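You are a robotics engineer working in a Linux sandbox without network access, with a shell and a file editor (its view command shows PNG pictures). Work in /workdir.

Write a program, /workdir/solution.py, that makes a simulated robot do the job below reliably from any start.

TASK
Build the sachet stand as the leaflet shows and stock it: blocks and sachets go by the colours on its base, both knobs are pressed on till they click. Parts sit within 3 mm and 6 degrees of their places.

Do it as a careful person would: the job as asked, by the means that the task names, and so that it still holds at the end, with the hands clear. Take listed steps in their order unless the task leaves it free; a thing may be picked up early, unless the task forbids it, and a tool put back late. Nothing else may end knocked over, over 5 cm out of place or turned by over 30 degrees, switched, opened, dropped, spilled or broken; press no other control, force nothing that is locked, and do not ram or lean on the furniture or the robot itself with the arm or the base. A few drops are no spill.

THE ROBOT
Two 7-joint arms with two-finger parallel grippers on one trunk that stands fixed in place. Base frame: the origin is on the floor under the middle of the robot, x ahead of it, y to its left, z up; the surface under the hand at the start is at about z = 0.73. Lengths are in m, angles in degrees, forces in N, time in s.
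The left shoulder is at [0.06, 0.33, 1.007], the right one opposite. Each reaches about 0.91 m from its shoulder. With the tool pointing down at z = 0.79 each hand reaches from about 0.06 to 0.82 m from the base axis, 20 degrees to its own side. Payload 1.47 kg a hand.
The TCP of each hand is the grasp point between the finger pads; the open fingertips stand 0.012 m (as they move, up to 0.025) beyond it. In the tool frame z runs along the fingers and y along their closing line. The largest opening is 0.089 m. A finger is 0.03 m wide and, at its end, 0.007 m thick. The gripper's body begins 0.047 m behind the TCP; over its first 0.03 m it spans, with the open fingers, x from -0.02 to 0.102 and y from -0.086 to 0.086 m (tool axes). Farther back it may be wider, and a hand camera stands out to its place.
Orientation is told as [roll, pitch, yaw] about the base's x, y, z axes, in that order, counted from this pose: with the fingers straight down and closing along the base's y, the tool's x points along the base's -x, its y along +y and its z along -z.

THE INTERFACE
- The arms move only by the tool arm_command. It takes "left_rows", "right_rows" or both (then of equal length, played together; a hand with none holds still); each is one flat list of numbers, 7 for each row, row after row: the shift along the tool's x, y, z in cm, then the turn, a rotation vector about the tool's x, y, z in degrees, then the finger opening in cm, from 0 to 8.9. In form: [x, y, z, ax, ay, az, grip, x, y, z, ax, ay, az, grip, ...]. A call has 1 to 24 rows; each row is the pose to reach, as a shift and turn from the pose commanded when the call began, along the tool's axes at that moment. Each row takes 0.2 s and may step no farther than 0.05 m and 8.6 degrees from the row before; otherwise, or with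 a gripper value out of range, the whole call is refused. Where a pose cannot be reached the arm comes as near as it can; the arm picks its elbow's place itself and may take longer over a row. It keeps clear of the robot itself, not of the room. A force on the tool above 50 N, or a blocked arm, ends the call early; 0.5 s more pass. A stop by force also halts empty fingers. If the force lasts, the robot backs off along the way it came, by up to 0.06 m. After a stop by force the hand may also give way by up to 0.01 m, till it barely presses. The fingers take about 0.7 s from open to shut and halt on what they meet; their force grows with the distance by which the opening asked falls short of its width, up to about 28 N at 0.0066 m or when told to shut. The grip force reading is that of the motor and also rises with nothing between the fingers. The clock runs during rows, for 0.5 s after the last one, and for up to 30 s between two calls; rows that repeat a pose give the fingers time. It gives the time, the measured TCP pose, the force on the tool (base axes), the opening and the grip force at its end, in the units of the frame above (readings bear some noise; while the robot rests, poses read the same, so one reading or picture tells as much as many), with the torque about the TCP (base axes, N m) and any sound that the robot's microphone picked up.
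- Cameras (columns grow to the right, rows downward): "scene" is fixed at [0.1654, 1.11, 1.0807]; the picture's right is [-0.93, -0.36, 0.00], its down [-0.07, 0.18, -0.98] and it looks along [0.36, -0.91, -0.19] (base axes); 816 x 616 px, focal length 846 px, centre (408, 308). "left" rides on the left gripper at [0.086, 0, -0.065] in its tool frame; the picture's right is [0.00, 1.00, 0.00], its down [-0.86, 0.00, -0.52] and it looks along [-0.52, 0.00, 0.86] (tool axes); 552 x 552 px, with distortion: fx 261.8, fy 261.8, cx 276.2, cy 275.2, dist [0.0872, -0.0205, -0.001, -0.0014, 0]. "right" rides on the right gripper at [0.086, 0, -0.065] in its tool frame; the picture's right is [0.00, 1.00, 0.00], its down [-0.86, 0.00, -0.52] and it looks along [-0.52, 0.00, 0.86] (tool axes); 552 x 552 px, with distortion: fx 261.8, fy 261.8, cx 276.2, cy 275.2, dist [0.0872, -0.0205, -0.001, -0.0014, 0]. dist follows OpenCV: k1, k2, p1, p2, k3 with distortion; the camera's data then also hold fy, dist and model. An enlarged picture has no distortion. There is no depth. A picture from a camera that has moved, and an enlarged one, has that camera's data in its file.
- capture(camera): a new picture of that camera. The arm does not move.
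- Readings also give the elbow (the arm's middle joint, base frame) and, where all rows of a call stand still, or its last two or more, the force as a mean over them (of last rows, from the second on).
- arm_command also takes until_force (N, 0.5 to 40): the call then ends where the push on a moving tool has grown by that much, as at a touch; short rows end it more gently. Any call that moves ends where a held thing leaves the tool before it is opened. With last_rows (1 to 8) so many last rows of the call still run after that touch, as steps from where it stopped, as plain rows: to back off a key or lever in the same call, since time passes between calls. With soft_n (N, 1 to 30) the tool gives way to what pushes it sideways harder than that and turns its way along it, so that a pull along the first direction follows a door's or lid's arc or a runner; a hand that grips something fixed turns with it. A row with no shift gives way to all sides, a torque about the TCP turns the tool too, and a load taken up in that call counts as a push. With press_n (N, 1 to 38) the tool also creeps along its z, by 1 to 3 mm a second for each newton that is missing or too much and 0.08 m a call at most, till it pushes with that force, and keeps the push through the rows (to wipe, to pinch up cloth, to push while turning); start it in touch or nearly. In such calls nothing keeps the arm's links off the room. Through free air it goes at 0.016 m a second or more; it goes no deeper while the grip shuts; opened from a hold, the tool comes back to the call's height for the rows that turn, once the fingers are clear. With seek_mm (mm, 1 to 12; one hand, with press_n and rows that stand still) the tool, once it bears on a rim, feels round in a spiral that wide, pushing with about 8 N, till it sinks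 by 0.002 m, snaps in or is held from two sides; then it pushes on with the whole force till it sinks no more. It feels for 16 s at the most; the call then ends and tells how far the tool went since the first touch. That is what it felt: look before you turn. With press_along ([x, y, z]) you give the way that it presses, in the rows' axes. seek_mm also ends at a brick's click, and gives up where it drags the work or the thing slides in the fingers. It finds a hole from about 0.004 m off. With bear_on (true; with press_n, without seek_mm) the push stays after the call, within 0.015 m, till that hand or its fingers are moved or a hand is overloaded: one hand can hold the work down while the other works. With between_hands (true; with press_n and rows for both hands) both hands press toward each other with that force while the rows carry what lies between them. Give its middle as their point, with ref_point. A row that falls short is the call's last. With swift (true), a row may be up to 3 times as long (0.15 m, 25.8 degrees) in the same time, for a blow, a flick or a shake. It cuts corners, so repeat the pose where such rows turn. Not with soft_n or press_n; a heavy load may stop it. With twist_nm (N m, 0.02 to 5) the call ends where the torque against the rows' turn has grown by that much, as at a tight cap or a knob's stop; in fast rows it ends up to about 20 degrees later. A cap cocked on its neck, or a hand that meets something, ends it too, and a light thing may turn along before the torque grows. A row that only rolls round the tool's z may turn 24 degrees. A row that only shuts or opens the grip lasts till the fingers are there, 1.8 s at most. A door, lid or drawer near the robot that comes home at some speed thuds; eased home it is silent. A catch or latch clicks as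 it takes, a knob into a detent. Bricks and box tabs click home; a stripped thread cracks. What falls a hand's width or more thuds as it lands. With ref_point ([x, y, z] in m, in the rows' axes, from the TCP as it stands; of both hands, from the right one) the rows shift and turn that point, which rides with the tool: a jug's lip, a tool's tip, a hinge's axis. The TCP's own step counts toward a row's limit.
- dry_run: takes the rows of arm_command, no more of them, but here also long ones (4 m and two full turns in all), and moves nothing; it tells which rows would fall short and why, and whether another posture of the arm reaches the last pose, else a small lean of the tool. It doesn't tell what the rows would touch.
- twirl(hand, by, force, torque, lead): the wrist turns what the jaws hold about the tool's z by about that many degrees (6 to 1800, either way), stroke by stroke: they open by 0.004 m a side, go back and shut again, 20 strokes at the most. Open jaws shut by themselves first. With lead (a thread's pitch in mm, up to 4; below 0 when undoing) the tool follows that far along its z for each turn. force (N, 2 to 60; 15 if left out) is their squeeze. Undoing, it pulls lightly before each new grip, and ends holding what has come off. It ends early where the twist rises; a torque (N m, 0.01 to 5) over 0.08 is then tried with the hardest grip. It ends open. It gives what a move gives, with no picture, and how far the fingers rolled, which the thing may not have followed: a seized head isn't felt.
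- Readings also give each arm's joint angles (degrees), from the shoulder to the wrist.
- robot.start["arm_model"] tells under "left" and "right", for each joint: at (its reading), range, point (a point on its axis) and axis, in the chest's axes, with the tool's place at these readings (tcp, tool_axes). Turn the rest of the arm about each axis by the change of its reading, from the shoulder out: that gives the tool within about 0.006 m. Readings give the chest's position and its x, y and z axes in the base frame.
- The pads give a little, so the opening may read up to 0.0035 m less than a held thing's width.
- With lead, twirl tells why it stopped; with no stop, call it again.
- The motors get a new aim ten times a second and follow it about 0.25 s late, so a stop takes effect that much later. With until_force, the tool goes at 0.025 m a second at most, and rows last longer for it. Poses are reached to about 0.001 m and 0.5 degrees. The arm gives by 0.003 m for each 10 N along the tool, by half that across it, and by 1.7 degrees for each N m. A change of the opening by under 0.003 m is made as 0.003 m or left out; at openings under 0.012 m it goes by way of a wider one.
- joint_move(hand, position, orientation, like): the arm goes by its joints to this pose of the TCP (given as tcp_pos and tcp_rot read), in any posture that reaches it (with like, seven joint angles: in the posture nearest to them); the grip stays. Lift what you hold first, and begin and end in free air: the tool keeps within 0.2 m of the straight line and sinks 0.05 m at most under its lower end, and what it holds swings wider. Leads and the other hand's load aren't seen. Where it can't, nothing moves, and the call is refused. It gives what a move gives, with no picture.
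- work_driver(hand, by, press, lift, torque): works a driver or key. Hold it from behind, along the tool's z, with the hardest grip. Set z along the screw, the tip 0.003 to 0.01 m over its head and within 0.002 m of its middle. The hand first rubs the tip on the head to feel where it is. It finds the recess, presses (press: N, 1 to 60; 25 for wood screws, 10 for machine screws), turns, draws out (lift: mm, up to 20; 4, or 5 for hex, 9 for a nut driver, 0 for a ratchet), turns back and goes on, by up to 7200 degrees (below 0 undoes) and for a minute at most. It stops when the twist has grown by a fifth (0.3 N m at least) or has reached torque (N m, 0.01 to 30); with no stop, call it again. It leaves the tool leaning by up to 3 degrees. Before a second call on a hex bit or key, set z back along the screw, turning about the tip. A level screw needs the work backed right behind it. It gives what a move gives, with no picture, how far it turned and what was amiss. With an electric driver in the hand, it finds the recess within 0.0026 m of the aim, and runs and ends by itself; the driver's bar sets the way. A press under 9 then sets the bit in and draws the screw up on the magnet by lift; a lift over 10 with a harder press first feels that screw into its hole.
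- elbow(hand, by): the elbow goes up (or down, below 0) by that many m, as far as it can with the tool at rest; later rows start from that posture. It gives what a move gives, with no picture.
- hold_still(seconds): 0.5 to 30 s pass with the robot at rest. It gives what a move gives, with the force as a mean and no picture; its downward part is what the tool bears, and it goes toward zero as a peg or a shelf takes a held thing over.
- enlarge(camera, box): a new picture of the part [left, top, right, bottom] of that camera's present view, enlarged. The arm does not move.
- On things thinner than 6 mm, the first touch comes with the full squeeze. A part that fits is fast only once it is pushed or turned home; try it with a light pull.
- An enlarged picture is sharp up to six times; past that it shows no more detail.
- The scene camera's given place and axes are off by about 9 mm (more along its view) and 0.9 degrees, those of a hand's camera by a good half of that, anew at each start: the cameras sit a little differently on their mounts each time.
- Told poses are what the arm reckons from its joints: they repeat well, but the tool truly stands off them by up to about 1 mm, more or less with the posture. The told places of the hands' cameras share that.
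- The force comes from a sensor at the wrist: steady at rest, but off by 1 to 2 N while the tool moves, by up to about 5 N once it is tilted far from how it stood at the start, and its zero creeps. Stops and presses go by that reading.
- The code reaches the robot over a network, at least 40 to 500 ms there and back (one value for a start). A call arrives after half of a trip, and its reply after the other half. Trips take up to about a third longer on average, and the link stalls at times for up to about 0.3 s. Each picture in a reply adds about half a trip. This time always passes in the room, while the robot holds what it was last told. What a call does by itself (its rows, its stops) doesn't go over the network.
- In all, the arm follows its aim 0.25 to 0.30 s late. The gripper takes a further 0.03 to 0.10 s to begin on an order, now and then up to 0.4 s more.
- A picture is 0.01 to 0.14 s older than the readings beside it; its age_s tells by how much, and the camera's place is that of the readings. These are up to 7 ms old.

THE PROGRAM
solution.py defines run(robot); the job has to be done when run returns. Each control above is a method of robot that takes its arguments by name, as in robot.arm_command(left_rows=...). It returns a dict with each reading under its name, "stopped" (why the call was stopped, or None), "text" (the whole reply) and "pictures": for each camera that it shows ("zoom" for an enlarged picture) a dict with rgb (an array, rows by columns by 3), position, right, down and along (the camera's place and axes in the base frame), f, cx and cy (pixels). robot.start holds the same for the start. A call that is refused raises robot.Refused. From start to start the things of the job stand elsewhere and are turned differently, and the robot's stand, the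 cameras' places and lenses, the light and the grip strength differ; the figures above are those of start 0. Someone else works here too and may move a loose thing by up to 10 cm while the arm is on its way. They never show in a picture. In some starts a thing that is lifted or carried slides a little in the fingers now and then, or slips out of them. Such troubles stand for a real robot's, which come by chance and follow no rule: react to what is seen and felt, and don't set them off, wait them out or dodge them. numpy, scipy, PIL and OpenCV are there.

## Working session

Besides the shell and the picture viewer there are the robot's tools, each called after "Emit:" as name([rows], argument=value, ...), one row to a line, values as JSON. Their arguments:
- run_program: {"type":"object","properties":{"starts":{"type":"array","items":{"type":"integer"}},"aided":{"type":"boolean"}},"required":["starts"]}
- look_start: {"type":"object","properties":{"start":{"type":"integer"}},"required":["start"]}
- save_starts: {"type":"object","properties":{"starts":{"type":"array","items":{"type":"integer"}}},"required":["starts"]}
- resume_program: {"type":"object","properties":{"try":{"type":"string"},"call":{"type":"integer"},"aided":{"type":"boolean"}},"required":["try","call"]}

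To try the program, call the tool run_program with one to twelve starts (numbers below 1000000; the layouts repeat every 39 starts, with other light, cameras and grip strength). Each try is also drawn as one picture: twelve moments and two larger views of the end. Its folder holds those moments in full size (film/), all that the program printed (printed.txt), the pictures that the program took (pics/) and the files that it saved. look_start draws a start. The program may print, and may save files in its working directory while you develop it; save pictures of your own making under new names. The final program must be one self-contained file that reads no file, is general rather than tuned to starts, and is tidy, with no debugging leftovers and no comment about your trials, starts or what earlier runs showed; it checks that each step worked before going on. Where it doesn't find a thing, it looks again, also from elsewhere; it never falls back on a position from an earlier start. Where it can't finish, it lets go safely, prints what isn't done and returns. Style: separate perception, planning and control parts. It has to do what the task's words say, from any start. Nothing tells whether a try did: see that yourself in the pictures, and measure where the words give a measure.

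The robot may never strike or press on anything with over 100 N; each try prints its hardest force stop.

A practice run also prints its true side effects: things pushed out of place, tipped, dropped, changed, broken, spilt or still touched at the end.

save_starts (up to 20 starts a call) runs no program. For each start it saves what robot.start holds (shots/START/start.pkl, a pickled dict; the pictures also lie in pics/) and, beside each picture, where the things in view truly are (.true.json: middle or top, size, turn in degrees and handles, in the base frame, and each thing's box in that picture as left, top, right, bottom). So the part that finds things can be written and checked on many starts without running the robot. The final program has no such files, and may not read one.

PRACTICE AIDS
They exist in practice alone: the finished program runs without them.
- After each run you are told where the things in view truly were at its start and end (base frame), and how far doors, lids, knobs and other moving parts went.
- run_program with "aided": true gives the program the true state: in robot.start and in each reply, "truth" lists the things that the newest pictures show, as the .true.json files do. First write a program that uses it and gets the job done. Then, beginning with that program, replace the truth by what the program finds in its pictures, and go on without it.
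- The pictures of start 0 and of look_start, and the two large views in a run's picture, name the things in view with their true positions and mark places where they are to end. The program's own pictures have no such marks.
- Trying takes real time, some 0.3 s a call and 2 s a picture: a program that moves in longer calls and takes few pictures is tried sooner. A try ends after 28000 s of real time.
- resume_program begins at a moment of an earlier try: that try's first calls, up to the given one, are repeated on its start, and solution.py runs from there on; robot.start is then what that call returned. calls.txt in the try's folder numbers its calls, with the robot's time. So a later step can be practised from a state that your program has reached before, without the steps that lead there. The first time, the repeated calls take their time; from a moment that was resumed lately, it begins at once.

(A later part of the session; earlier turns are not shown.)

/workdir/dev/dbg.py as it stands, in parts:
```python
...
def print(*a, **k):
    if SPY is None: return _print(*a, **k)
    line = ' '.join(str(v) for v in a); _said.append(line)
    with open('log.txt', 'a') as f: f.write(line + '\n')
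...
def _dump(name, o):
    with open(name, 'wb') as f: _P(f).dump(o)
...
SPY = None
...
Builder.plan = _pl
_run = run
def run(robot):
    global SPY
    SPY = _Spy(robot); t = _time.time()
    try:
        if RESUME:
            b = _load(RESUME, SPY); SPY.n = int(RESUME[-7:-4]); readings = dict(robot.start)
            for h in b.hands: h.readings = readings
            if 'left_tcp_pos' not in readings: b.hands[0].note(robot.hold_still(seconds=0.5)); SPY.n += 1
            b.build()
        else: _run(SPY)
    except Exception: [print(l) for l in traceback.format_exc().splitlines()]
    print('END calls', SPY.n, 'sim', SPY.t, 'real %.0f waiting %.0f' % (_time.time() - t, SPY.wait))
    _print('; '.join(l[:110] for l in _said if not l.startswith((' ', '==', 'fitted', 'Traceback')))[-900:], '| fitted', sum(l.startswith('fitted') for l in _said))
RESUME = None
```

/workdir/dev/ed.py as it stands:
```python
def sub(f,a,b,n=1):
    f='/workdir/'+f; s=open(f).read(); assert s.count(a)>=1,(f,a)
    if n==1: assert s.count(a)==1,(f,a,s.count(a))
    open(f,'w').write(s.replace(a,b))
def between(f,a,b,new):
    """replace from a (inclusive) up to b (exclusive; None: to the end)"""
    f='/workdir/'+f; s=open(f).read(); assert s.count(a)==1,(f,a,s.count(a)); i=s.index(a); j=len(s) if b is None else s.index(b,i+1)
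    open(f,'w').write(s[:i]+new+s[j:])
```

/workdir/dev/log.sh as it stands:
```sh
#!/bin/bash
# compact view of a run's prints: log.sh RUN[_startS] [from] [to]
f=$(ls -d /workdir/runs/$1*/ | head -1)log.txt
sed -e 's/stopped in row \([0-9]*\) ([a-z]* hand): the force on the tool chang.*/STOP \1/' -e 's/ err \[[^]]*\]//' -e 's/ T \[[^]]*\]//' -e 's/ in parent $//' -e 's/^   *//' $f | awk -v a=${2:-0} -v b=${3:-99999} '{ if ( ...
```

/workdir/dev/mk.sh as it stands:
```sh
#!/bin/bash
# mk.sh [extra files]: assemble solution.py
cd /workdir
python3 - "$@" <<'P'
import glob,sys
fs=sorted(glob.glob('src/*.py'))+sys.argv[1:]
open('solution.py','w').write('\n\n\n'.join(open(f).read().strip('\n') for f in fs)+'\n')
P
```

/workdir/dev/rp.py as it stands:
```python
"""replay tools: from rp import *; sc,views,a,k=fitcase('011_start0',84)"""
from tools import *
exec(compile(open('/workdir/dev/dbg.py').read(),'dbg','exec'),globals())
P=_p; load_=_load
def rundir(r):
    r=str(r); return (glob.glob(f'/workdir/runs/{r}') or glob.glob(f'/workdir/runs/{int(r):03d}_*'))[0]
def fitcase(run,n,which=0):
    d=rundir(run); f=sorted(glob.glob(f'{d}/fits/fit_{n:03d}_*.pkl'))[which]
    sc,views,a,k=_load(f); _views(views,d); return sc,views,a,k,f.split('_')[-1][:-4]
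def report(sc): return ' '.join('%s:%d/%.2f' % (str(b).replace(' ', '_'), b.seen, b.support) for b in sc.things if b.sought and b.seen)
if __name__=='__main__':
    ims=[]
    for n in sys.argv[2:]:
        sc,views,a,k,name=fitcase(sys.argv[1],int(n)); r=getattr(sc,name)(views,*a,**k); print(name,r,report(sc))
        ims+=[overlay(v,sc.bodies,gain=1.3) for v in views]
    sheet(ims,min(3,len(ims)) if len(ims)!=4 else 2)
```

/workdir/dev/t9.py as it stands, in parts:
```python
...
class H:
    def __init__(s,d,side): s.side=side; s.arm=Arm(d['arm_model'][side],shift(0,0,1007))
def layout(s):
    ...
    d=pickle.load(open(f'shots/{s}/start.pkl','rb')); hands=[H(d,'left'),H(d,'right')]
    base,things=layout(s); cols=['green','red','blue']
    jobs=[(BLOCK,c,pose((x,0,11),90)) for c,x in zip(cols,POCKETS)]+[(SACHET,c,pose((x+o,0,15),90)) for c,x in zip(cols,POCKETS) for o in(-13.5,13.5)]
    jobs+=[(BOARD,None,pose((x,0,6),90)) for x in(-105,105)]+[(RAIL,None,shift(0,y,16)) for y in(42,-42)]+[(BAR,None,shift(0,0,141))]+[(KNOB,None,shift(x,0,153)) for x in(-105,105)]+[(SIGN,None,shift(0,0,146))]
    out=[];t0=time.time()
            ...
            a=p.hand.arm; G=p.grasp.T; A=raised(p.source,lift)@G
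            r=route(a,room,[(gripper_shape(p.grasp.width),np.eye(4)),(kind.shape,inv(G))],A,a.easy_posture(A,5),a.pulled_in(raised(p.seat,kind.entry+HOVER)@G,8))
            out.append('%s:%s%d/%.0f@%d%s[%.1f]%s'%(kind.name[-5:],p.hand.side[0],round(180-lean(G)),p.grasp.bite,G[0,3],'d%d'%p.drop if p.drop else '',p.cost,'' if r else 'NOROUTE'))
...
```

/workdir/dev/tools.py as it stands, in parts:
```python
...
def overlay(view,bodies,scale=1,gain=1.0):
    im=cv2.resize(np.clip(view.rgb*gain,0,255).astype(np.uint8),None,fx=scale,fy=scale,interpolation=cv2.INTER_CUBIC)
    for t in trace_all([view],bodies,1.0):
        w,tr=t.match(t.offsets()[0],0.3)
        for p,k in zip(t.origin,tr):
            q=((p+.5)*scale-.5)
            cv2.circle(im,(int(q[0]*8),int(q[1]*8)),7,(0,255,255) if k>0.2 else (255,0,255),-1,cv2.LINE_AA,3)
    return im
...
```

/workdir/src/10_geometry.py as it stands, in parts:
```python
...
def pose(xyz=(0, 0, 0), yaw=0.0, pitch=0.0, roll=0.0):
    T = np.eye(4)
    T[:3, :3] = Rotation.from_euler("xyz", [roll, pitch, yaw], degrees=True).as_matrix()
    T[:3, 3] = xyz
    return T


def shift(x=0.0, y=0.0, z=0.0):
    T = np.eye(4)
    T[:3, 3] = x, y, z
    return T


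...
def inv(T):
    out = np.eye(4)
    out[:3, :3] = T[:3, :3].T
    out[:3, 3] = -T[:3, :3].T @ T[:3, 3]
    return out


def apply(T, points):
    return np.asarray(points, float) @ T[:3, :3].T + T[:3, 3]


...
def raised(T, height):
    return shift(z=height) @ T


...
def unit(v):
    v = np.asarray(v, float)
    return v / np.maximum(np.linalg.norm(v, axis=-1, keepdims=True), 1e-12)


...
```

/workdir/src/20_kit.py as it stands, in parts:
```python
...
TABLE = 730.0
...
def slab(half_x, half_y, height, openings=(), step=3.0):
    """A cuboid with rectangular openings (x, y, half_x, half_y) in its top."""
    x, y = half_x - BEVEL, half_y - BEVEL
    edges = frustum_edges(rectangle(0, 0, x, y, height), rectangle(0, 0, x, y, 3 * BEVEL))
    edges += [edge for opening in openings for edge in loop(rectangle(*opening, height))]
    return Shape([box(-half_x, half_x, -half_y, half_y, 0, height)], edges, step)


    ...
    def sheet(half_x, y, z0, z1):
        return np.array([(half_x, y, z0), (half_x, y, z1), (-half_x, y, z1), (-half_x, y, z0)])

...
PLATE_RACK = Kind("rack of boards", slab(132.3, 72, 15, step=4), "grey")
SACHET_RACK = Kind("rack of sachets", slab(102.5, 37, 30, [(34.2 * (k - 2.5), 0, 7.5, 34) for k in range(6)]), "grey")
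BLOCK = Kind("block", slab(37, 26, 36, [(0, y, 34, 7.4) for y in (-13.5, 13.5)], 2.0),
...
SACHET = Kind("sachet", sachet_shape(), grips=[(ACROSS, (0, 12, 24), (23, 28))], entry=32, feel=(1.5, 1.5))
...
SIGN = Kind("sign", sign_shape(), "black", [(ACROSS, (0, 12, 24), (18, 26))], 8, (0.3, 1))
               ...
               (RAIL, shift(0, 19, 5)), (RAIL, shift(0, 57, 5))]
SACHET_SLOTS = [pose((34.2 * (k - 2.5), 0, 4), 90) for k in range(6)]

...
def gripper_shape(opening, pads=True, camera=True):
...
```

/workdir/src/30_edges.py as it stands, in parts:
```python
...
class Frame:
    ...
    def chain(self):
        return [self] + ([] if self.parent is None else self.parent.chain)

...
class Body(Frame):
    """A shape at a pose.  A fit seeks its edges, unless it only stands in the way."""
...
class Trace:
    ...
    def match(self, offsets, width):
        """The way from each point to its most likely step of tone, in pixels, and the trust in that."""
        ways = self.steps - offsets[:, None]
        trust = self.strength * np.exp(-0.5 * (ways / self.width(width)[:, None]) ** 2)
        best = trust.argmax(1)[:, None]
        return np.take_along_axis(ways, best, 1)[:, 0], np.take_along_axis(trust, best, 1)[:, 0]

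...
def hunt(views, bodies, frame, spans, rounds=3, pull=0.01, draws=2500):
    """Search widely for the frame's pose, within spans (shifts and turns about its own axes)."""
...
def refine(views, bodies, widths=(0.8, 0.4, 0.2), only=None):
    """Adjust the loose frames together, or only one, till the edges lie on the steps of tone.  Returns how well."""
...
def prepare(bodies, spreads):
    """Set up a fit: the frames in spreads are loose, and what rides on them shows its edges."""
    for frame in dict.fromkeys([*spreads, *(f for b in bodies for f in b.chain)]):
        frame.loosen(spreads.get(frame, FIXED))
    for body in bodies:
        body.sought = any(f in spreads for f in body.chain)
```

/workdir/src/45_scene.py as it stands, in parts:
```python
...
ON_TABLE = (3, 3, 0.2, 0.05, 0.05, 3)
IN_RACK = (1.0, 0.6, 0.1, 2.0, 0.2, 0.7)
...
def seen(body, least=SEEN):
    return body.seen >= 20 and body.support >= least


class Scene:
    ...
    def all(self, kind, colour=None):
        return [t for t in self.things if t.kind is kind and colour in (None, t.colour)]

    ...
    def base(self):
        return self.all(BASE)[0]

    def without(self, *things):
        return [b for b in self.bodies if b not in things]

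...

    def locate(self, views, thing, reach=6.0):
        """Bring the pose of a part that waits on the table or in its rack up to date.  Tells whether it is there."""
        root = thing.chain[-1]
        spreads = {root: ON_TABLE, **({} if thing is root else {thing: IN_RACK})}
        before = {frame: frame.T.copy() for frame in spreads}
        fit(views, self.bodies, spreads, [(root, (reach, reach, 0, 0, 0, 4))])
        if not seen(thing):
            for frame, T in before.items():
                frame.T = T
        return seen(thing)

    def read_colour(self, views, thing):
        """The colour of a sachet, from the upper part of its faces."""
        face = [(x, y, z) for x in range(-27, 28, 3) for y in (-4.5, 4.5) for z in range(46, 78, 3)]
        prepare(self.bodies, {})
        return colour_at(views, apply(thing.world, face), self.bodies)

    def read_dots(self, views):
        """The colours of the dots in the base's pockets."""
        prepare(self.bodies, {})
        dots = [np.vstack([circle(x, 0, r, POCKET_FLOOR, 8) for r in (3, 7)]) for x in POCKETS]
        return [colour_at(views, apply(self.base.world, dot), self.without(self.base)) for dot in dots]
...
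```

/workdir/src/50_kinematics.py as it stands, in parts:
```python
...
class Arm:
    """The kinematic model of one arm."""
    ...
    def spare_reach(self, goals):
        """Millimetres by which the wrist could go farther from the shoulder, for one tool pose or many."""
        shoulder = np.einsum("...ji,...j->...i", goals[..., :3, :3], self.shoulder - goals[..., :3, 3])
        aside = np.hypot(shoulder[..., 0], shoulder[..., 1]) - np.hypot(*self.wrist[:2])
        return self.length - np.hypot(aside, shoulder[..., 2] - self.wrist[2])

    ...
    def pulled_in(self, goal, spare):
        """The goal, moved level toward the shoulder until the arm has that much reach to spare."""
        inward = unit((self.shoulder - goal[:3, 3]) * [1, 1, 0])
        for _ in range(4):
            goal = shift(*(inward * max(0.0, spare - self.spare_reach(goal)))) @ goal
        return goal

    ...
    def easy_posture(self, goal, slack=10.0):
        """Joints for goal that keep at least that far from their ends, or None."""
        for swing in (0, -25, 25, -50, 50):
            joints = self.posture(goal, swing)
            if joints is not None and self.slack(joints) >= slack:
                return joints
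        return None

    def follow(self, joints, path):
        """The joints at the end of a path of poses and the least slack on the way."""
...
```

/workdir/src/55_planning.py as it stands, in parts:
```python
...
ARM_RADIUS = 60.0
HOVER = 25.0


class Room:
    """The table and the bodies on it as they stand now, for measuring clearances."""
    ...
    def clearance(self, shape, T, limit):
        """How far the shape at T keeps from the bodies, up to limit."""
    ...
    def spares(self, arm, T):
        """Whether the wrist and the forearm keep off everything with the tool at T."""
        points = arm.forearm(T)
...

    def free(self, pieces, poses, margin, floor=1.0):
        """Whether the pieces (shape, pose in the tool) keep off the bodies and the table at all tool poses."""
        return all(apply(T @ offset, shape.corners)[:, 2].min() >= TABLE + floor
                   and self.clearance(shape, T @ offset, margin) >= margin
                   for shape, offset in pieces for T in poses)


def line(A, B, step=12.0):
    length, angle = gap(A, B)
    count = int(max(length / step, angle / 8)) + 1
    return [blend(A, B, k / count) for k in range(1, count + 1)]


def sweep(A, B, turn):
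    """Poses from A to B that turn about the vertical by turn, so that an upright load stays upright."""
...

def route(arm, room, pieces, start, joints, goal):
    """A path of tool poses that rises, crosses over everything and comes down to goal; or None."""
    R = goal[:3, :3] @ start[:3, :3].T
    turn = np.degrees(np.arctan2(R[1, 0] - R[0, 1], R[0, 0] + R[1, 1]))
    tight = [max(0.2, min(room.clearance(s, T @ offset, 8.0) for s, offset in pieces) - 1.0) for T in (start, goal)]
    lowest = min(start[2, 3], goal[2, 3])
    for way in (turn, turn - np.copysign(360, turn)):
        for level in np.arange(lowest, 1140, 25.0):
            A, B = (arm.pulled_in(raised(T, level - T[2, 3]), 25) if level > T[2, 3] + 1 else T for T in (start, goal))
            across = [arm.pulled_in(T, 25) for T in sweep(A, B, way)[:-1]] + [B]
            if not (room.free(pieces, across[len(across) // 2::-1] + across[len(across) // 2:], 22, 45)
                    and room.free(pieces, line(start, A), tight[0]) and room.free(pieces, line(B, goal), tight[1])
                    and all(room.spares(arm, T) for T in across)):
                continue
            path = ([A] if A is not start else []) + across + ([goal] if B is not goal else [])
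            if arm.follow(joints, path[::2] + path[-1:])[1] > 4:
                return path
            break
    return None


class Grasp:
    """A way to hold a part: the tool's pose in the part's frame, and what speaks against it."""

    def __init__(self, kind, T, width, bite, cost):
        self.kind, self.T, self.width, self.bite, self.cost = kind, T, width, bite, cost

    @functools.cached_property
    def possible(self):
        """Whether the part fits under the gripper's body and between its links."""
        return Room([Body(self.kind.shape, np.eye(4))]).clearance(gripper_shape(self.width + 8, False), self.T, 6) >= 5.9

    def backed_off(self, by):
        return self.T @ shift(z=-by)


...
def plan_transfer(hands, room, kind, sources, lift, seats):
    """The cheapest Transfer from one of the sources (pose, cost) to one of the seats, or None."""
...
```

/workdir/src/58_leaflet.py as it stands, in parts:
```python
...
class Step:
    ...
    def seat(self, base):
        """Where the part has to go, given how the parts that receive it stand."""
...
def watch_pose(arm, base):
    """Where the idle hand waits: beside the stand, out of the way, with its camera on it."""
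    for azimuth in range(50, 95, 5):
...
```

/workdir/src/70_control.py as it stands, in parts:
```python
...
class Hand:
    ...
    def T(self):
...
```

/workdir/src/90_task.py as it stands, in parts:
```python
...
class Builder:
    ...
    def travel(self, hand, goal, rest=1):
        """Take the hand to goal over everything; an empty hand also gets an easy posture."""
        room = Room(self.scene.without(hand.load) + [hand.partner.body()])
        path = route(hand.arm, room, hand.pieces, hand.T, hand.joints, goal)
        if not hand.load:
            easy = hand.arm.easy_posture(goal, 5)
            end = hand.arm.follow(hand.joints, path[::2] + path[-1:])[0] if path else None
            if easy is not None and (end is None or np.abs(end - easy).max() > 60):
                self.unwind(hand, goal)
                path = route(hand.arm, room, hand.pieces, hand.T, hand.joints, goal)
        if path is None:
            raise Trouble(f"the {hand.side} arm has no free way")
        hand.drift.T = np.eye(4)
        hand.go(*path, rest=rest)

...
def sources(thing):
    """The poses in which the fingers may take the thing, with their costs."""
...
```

```bash
cd /workdir && dev/log.sh 019_start4 420 500 | head -12; cat > tmp/a.py <<'E'
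from rp import *
b=load_('runs/019_start4/state_420.pkl'); sc=b.scene
step=b.steps[-1]; th=sc.all(SIGN)[0]
print(P(sc.base.T),P(th.world),[P(h.T) for h in b.hands],[P(h.berth) for h in b.hands])
seats=[step.seat(sc.base)@pose(yaw=t) for t in (0,180)]
room=Room(sc.without(th))
p=plan_transfer(b.hands,room,SIGN,sources(th),20,seats); h=p.hand; G=p.grasp.T; a=h.arm
A=raised(p.source,20)@G; B=a.pulled_in(raised(p.seat,33)@G,8)
j=a.easy_posture(A,5); print(h.side,j,a.easy_posture(B,5),P(A),P(B))
pieces=[(gripper_shape(4),np.eye(4)),(SIGN.shape,inv(G))]
room=Room(sc.without(th)+[Body(gripper_shape(89),h.partner.berth)])
R = B[:3, :3] @ A[:3, :3].T
turn = np.degrees(np.arctan2(R[1, 0] - R[0, 1], R[0, 0] + R[1, 1])); print(turn)
start,goal,arm=A,B,a
tight = [max(0.2, min(room.clearance(s, T @ offset, 8.0) for s, offset in pieces) - 1.0) for T in (start, goal)]
for way in (turn, turn - np.copysign(360, turn)):
  for level in np.arange(A[2,3], 1140, 25.0):
    A1, B1 = (arm.pulled_in(raised(T, level - T[2, 3]), 25) if level > T[2, 3] + 1 else T for T in (start, goal))
    across = [arm.pulled_in(T, 25) for T in sweep(A1, B1, way)[:-1]] + [B1]
    path=[A1]+across+[goal]
    print(round(way),round(level),room.free(pieces, across, 22, 45),room.free(pieces, line(start, A1), tight[0]),room.free(pieces, line(B1, goal), tight[1]),all(room.spares(arm, T) for T in across),arm.follow(j,path))
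print(a.low,a.high)
E
./py tmp/a.py
```

```text
fit_420_inspect 0.6s base:277/0.92 end_board:212/0.81 end_board:291/0.86 side_rail:316/0.95 side_rail:64/0.92 red_block:31/0.94 green_block:20/1.00 blue_block:18/0.89 top_bar:891/0.95 knob:292/0.88 knob:98/0.89 True
at (561.7 65.4 883.8 | 0.0 0.1 -59.4) in parent (104.8 0.4 153.8 | 0.1 0.1 -149.9)
clicked True
fitted: knob
== #420 619s sign left tilt 20 bite 26 at -9 open 22/16 drop 0 cost 1.8 (0.2s)
fit_422_locate 0.0s rack_of_boards:40/1.00 sign:122/0.96 True
at (544.5 134.1 734.7 | -0.7 -0.1 -0.1) in parent (-0.0 -56.7 5.0 | -0.5 0.0 -0.2)
fit_424_locate 0.0s rack_of_boards:28/1.00 sign:115/0.95 True
at (544.1 134.6 734.7 | -0.9 -0.1 0.1) in parent (-0.0 -56.6 5.0 | -0.7 0.0 0.1)
#425 629s l [534.3 134.8 786.2] F [0.2, 0.7, -0.3] w 0.022  
#427 632s l [533.7 134.5 806.1] F [0.0, 0.9, -0.8] w 0.004  
Traceback (most recent call last):
(562.9 -39.4 730.0 | -0.0 -0.0 90.4) (544.9 134.5 734.7 | -0.1 -0.1 0.1) ['(561.1 59.0 940.8 | 122.2 -121.1 10.6)', '(380.1 -291.2 1049.1 | -67.2 129.0 22.1)'] ['(380.6 208.3 1048.6 | 67.2 129.1 -22.5)', '(380.6 -291.7 1048.6 | -67.2 129.1 22.5)']
left [ 31.17  15.8   -9.06 134.08 -24.01  12.89  45.58] [ 26.59  21.54   4.42  94.41  18.93  55.01 -68.6 ] (535.4 134.6 804.7 | -177.2 -0.2 -31.3) (562.5 -29.9 958.1 | 117.0 -115.9 20.6)
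-89.58026122998965
-90 805 False True True True (array([  4.19,  24.28,  31.35,  94.91,   5.5 ,  53.15, -60.32]), np.float64(46.91869406181061))
-90 830 False False True True (array([ 10.02,  23.07,  24.23,  94.82,   9.44,  53.48, -62.78]), np.float64(46.91869406181061))
-90 855 False False True True (array([ 14.57,  22.4 ,  18.75,  94.73,  12.24,  53.83, -64.51]), np.float64(46.91869406181061))
-90 880 False False True True (array([ 18.61,  21.97,  13.92,  94.63,  14.57,  54.18, -65.95]), np.float64(46.91869406181061))
-90 905 False False True True (array([ 21.28,  21.77,  10.74,  94.56,  16.06,  54.44, -66.86]), np.float64(46.91869406181061))
-90 930 False False True True (array([ 23.79,  21.63,   7.76,  94.49,  17.42,  54.7 , -67.69]), np.float64(46.91869406181061))
-90 955 False False True True (array([ 25.31,  21.58,   5.95,  94.45,  18.24,  54.87, -68.19]), np.float64(46.91869406181061))
-90 980 True False True True (array([ 27.06,  21.53,   3.87,  94.4 ,  19.17,  55.07, -68.75]), np.float64(46.91869406181061))
-90 1005 True False True True (array([ 28.86,  21.51,   1.73,  94.35,  20.12,  55.28, -69.33]), np.float64(46.91869406181061))
-90 1030 True False True True (array([ 29.66,  21.51,   0.77,  94.32,  20.55,  55.38, -69.58]), np.float64(46.91869406181061))
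-90 1055 True False True True (array([ 30.5 ,  21.51,  -0.22,  94.3 ,  20.99,  55.48, -69.84]), np.float64(46.91869406181061))
-90 1080 True False True True (array([ 30.59,  21.51,  -0.32,  94.29,  21.03,  55.5 , -69.87]), np.float64(46.91869406181061))
-90 1105 True False True True (array([ 30.74,  21.51,  -0.51,  94.29,  21.11,  55.51, -69.92]), np.float64(46.91869406181061))
-90 1130 True False True True (array([ 30.31,  21.51,   0.01,  94.31,  20.89,  55.46, -69.79]), np.float64(43.97656390083591))
270 805 False True True True (None, np.float64(-4.379200785374849))
270 830 False False True True (None, np.float64(-5.830884866125359))
270 855 False False True True (None, np.float64(-0.3330072623820115))
270 880 False False True True (None, np.float64(-1.2971155113386317))
270 905 False False True True (None, np.float64(-2.2324562670148964))
270 930 False False True True (None, np.float64(-2.801625103311949))
270 955 False False True True (None, np.float64(-3.38820932277045))
270 980 True False True True (None, np.float64(-3.9690440908291578))
270 1005 True False True True (None, np.float64(-4.154235098640953))
270 1030 True False True True (None, np.float64(-4.410593543068103))
270 1055 True False True True (None, np.float64(-4.443440216453439))
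270 1080 True False True True (None, np.float64(-4.53320724412535))
270 1105 True False True True (None, np.float64(-4.453556861970014))
270 1130 True False True True (None, np.float64(-4.434989596019477))
[-175. -116. -175.   -3. -175.  -95. -175.] [175. 118. 175. 181. 175. 178. 175.]
```

```bash
cd /workdir && cat > tmp/a.py <<'E'
from ed import *
sub('src/20_kit.py','slab(102.5, 37, 30, [(34.2 * (k - 2.5), 0, 7.5, 34)','slab(102.2, 37, 30, [(34 * (k - 2.5), 0, 7.4, 34)')
sub('src/20_kit.py','pose((34.2 * (k - 2.5), 0, 4), 90)','pose((34 * (k - 2.5), 0, 4), 90)')
between('src/45_scene.py','    def locate(','    def read_colour','''    def locate(self, views, thing, reach=6.0):
        """Bring the pose of a part that waits on the table or in its rack up to date.  Tells whether it is there."""
        root, bodies = thing.chain[-1], self.bodies
        contents = [t for t in self.things if t.parent is root]
        before = {frame: frame.T.copy() for frame in [root, *contents]}
        prepare(bodies, {root: ON_TABLE, **dict.fromkeys(contents, IN_RACK)})
        leaning = [t for t in contents if t.kind is SACHET]
        for sachet in leaning:
            sachet.sought = False
        hunt(views, bodies, root, (reach, reach, 0, 0, 0, 4))
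        root.prior = root.T.copy()
        for sachet in leaning:
            sachet.sought = True
            hunt(views, bodies, sachet, (1.5, 0.8, 0, 4.5, 0, 0), 2)
        refine(views, bodies)
        if not seen(thing):
            for frame, T in before.items():
                frame.T = T
        return seen(thing)

''')
between('src/55_planning.py','    def free(','def line(','''    def leeway(self, pieces, T, limit, floor=1.0):
        """How far the pieces (shape, pose in the tool) keep from the bodies with the tool at T, up to limit."""
        for shape, offset in pieces:
            if apply(T @ offset, shape.corners)[:, 2].min() < TABLE + floor:
                return -np.inf
            limit = self.clearance(shape, T @ offset, limit)
        return limit

    def free(self, pieces, poses, margin, floor=1.0):
        return all(self.leeway(pieces, T, margin, floor) >= margin for T in poses)


''')
between('src/55_planning.py','def route(','class Grasp','''def climb(arm, room, pieces, T):
    """Poses that rise from T as far as they can, and shy away from what they pass."""
    poses, least = [T], room.leeway(pieces, T, 3.0, -3.0) - 0.5
    while T[2, 3] < CEILING:
        above, best = arm.pulled_in(raised(T, 12), min(25.0, arm.spare_reach(T) + 4)), -np.inf
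        for aside in SIDESTEPS:
            leeway = room.leeway(pieces, aside @ above, 8.0, -3.0)
            if leeway > best + 0.5:
                T, best = aside @ above, leeway
            if best > 7.5:
                break
        if best < least:
            break
        poses.append(T)
    return poses


def thinned(poses):
    """The path without the poses that lie straight between their neighbours."""
    kept = [poses[0]]
    for T, after in zip(poses[1:], poses[2:]):
        if unit(T[:3, 3] - kept[-1][:3, 3]) @ unit(after[:3, 3] - T[:3, 3]) < 0.995:
            kept.append(T)
    return kept + poses[1:][-1:]


def route(arm, room, pieces, start, joints, goal):
    """A path of tool poses that rises, crosses over everything and comes down to goal; or None."""
    R = goal[:3, :3] @ start[:3, :3].T
    turn = np.degrees(np.arctan2(R[1, 0] - R[0, 1], R[0, 0] + R[1, 1]))
    climbs = [climb(arm, room, pieces, T) for T in (start, goal)]
    for margin, way in itertools.product((22, 10), (turn, turn - np.copysign(360, turn))):
        for level in np.arange(min(start[2, 3], goal[2, 3]), CEILING + 20, 24.0):
            up, down = (poses[:1 + sum(T[2, 3] < level for T in poses[1:])] for poses in climbs)
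            across = [arm.pulled_in(T, 25) for T in sweep(up[-1], down[-1], way)[:-1]]
            probes = across[len(across) // 2:] + across[:len(across) // 2] + [up[-1], down[-1]]
            if room.free(pieces, probes, margin, 2 * margin) and all(room.spares(arm, T) for T in across):
                path = thinned(up)[1:] + across + thinned(down[::-1])
                if arm.follow(joints, path)[1] > 4:
                    return path
                break
    return None


''')
sub('src/55_planning.py','HOVER = 25.0\n','HOVER = 25.0\nCEILING = 1130.0\nSIDESTEPS = [shift()] + [pose(yaw=a) @ shift(6) @ pose(yaw=-a) for a in range(0, 360, 45)]\n')
sub('src/90_task.py','hand.arm.follow(hand.joints, path[::2] + path[-1:])','hand.arm.follow(hand.joints, path)')
sub('dev/t9.py',"s.arm=Arm(d['arm_model'][side],shift(0,0,1007))","s.arm=Arm(d['arm_model'][side],shift(0,0,1007))")
sub('dev/t9.py',"cols=['green','red','blue']\n    jobs=","cols=['green','red','blue']\n    for h,o in zip(hands,hands[::-1]): h.partner=o; h.berth=watch_pose(h.arm,base)\n    jobs=")
sub('dev/t9.py',"r=route(a,room,","r=route(a,Room(room.bodies+[Body(gripper_shape(89),p.hand.partner.berth)]),")
E
./py tmp/a.py && cat > tmp/a.py <<'E'
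from rp import *
ims=[]
for r,n in (('019_start2',187),('019_start3',126),('019_start3',128),('019_start6',170),('019_start6',188),('019_start6',190)):
    sc,views,a,k,name=fitcase(r,n); 
    for s,T in zip(sc.all(SACHET),SACHET_SLOTS):
        if s.parent.kind is SACHET_RACK: s.T=T
    res=getattr(sc,name)(views,*a,**k); print(name,res,report(sc),P(a[0].T))
    ims+=[overlay(v,sc.bodies,gain=1.3) for v in views]
sheet(ims,3)
E
./py tmp/a.py; time ./py dev/t9.py 1 3 4 5
```

```text
locate True rack_of_sachets:243/0.93 green_sachet:7/0.86 red_sachet:137/1.00 (85.4 -0.1 4.0 | 1.6 1.6 90.1)
locate True rack_of_sachets:292/0.98 red_sachet:20/0.90 green_sachet:170/0.95 blue_sachet:179/1.00 red_sachet:158/0.96 (51.5 -0.2 4.0 | 1.6 1.6 90.0)
locate True rack_of_sachets:267/0.91 red_sachet:26/0.92 green_sachet:170/0.89 blue_sachet:177/0.97 red_sachet:105/0.98 (51.2 0.2 4.0 | 1.6 1.6 90.5)
locate True rack_of_sachets:356/0.80 green_sachet:14/0.57 red_sachet:179/0.96 green_sachet:194/0.96 (-16.6 -0.4 4.0 | 1.6 1.6 90.0)
1 6 block:r25/26@0[3.0] block:r0/26@0[0.7] block:r0/26@0[0.8] achet:r5/28@3[1.1] achet:r5/28@3[2.2] achet:r0/28@0[0.8] achet:r0/23@0[1.2] achet:r0/28@0[0.7] achet:r0/23@0[1.2] board:l15/52@-6[1.3] board:l35/30@-27[8.1]  rail:l25/16@-137[9.9]  rail:l15/16@-134[7.5] p bar:r5/8@-2[1.8] knob:l40/11@-7[7.3] knob:r5/14@9[7.8] sign:r5/26@-1[4.1]
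3 5 block:r0/26@0[0.7] block:r10/26@0[0.8] block:r0/26@0[0.5] achet:r0/28@0[0.6] achet:r0/23@0[0.9] achet:r0/28@0[0.5] achet:r0/23@0[0.8] achet:r0/28@0[0.5] achet:r0/23@0[0.8] board:l0/52@0[0.5] board:l5/52@-6[0.9]  rail:l0/9@-32d3[3.8]  rail:l0/9@-32d3[3.7] p bar:r0/8@0[1.2] knob:l0/17@0[2.3] knob:r0/17@5[2.4] sign:l20/26@22[2.4]
4 3 block:r5/26@-1[0.9] block:r0/26@0[0.6] block:r0/26@0[0.6] achet:r0/28@0[0.7] achet:r0/23@0[1.0] achet:r0/28@0[0.6] achet:r0/23@0[0.9] achet:r0/28@0[0.6] achet:r0/23@0[0.9] board:l0/52@0[0.5] board:l15/52@-6[1.3]  rail:l0/9@-32d3[3.9]  rail:l0/9@-32d3[3.8] p bar:r0/8@0[1.2] knob:l10/14@-3[3.0] knob:r10/14@3[3.1] sign:l20/26@-9[1.8]
5 3 block:r20/14@0[3.2] block:r10/26@0[1.3] block:r0/26@0[0.9] achet:r20/28@3[1.9] achet:r15/28@-1[9.6] achet:r10/28@7[1.3] achet:r5/28@3[1.7] achet:r5/28@3[1.0] achet:r0/28@0[3.4] board:l10/40@-2[1.0] board:l30/40@-18[3.5]  rail:l20/16@-136[9.2]  rail:l0/9@-32d3[4.5] p bar:r20/10@-9[4.5] knob:NONE knob:r45/11@-7[9.7] sign:l30/18@-44[4.8]Traceback (most recent call last):
  File "/workdir/tmp/a.py", line 6, in <module>
    if s.parent.kind is SACHET_RACK: s.T=T
       ^^^^^^^^^^^^^
AttributeError: 'NoneType' object has no attribute 'kind'

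real	0m16.268s
user	0m16.610s
sys	0m0.048s
```

```bash
cd /workdir && cat > tmp/a.py <<'E'
from ed import *
sub('dev/dbg.py',"_run = run\n","_init = Builder.__init__\ndef _bi(s, robot):\n    global BUILDER\n    BUILDER = s; _init(s, robot)\nBuilder.__init__ = _bi\nBUILDER = None\n_run = run\n")
sub('dev/dbg.py',"    except Exception: [print(l) for l in traceback.format_exc().splitlines()]\n","    except Exception:\n        [print(l) for l in traceback.format_exc().splitlines()]\n        if BUILDER: _dump('state_%03d.pkl' % SPY.n, BUILDER)\n")
E
./py tmp/a.py; dev/mk.sh dev/dbg.py; cat > dev/dist.sh <<'E'
#!/bin/bash
# dist.sh RUN : disturbances per start
for d in /workdir/runs/$(printf %03d $1)_*; do f=$d/log.txt; printf "%s: " $(basename $d); grep -h "^==\|not where\|left the tool\|hold (" $f | awk '/^==/{cur=$2":"$4"_"$5; n++; said=0; next} /^the .*not where/{printf "MOVED(%s) ",cur; next} /^ +#.*left the tool/{printf "DROP(%s %s %s %s %s %s) ",cur,$1,$4,$5,$6,$7; next} /hold \(/{match($0,/hold \([^)]*\)/); s=substr($0,RSTART+6,RLENGTH-7); split(s,a," "); if (!said && (a[1]*a[1]+a[3]*a[3]>9 || a[6]*a[6]>6)) {printf "slid(%s %.0f,%.0f,%.0f°) ",cur,a[1],a[3],a[6]; said=1}} END{print n" plans"}'; done
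E
chmod +x dev/dist.sh
```

```text
(no output)
```

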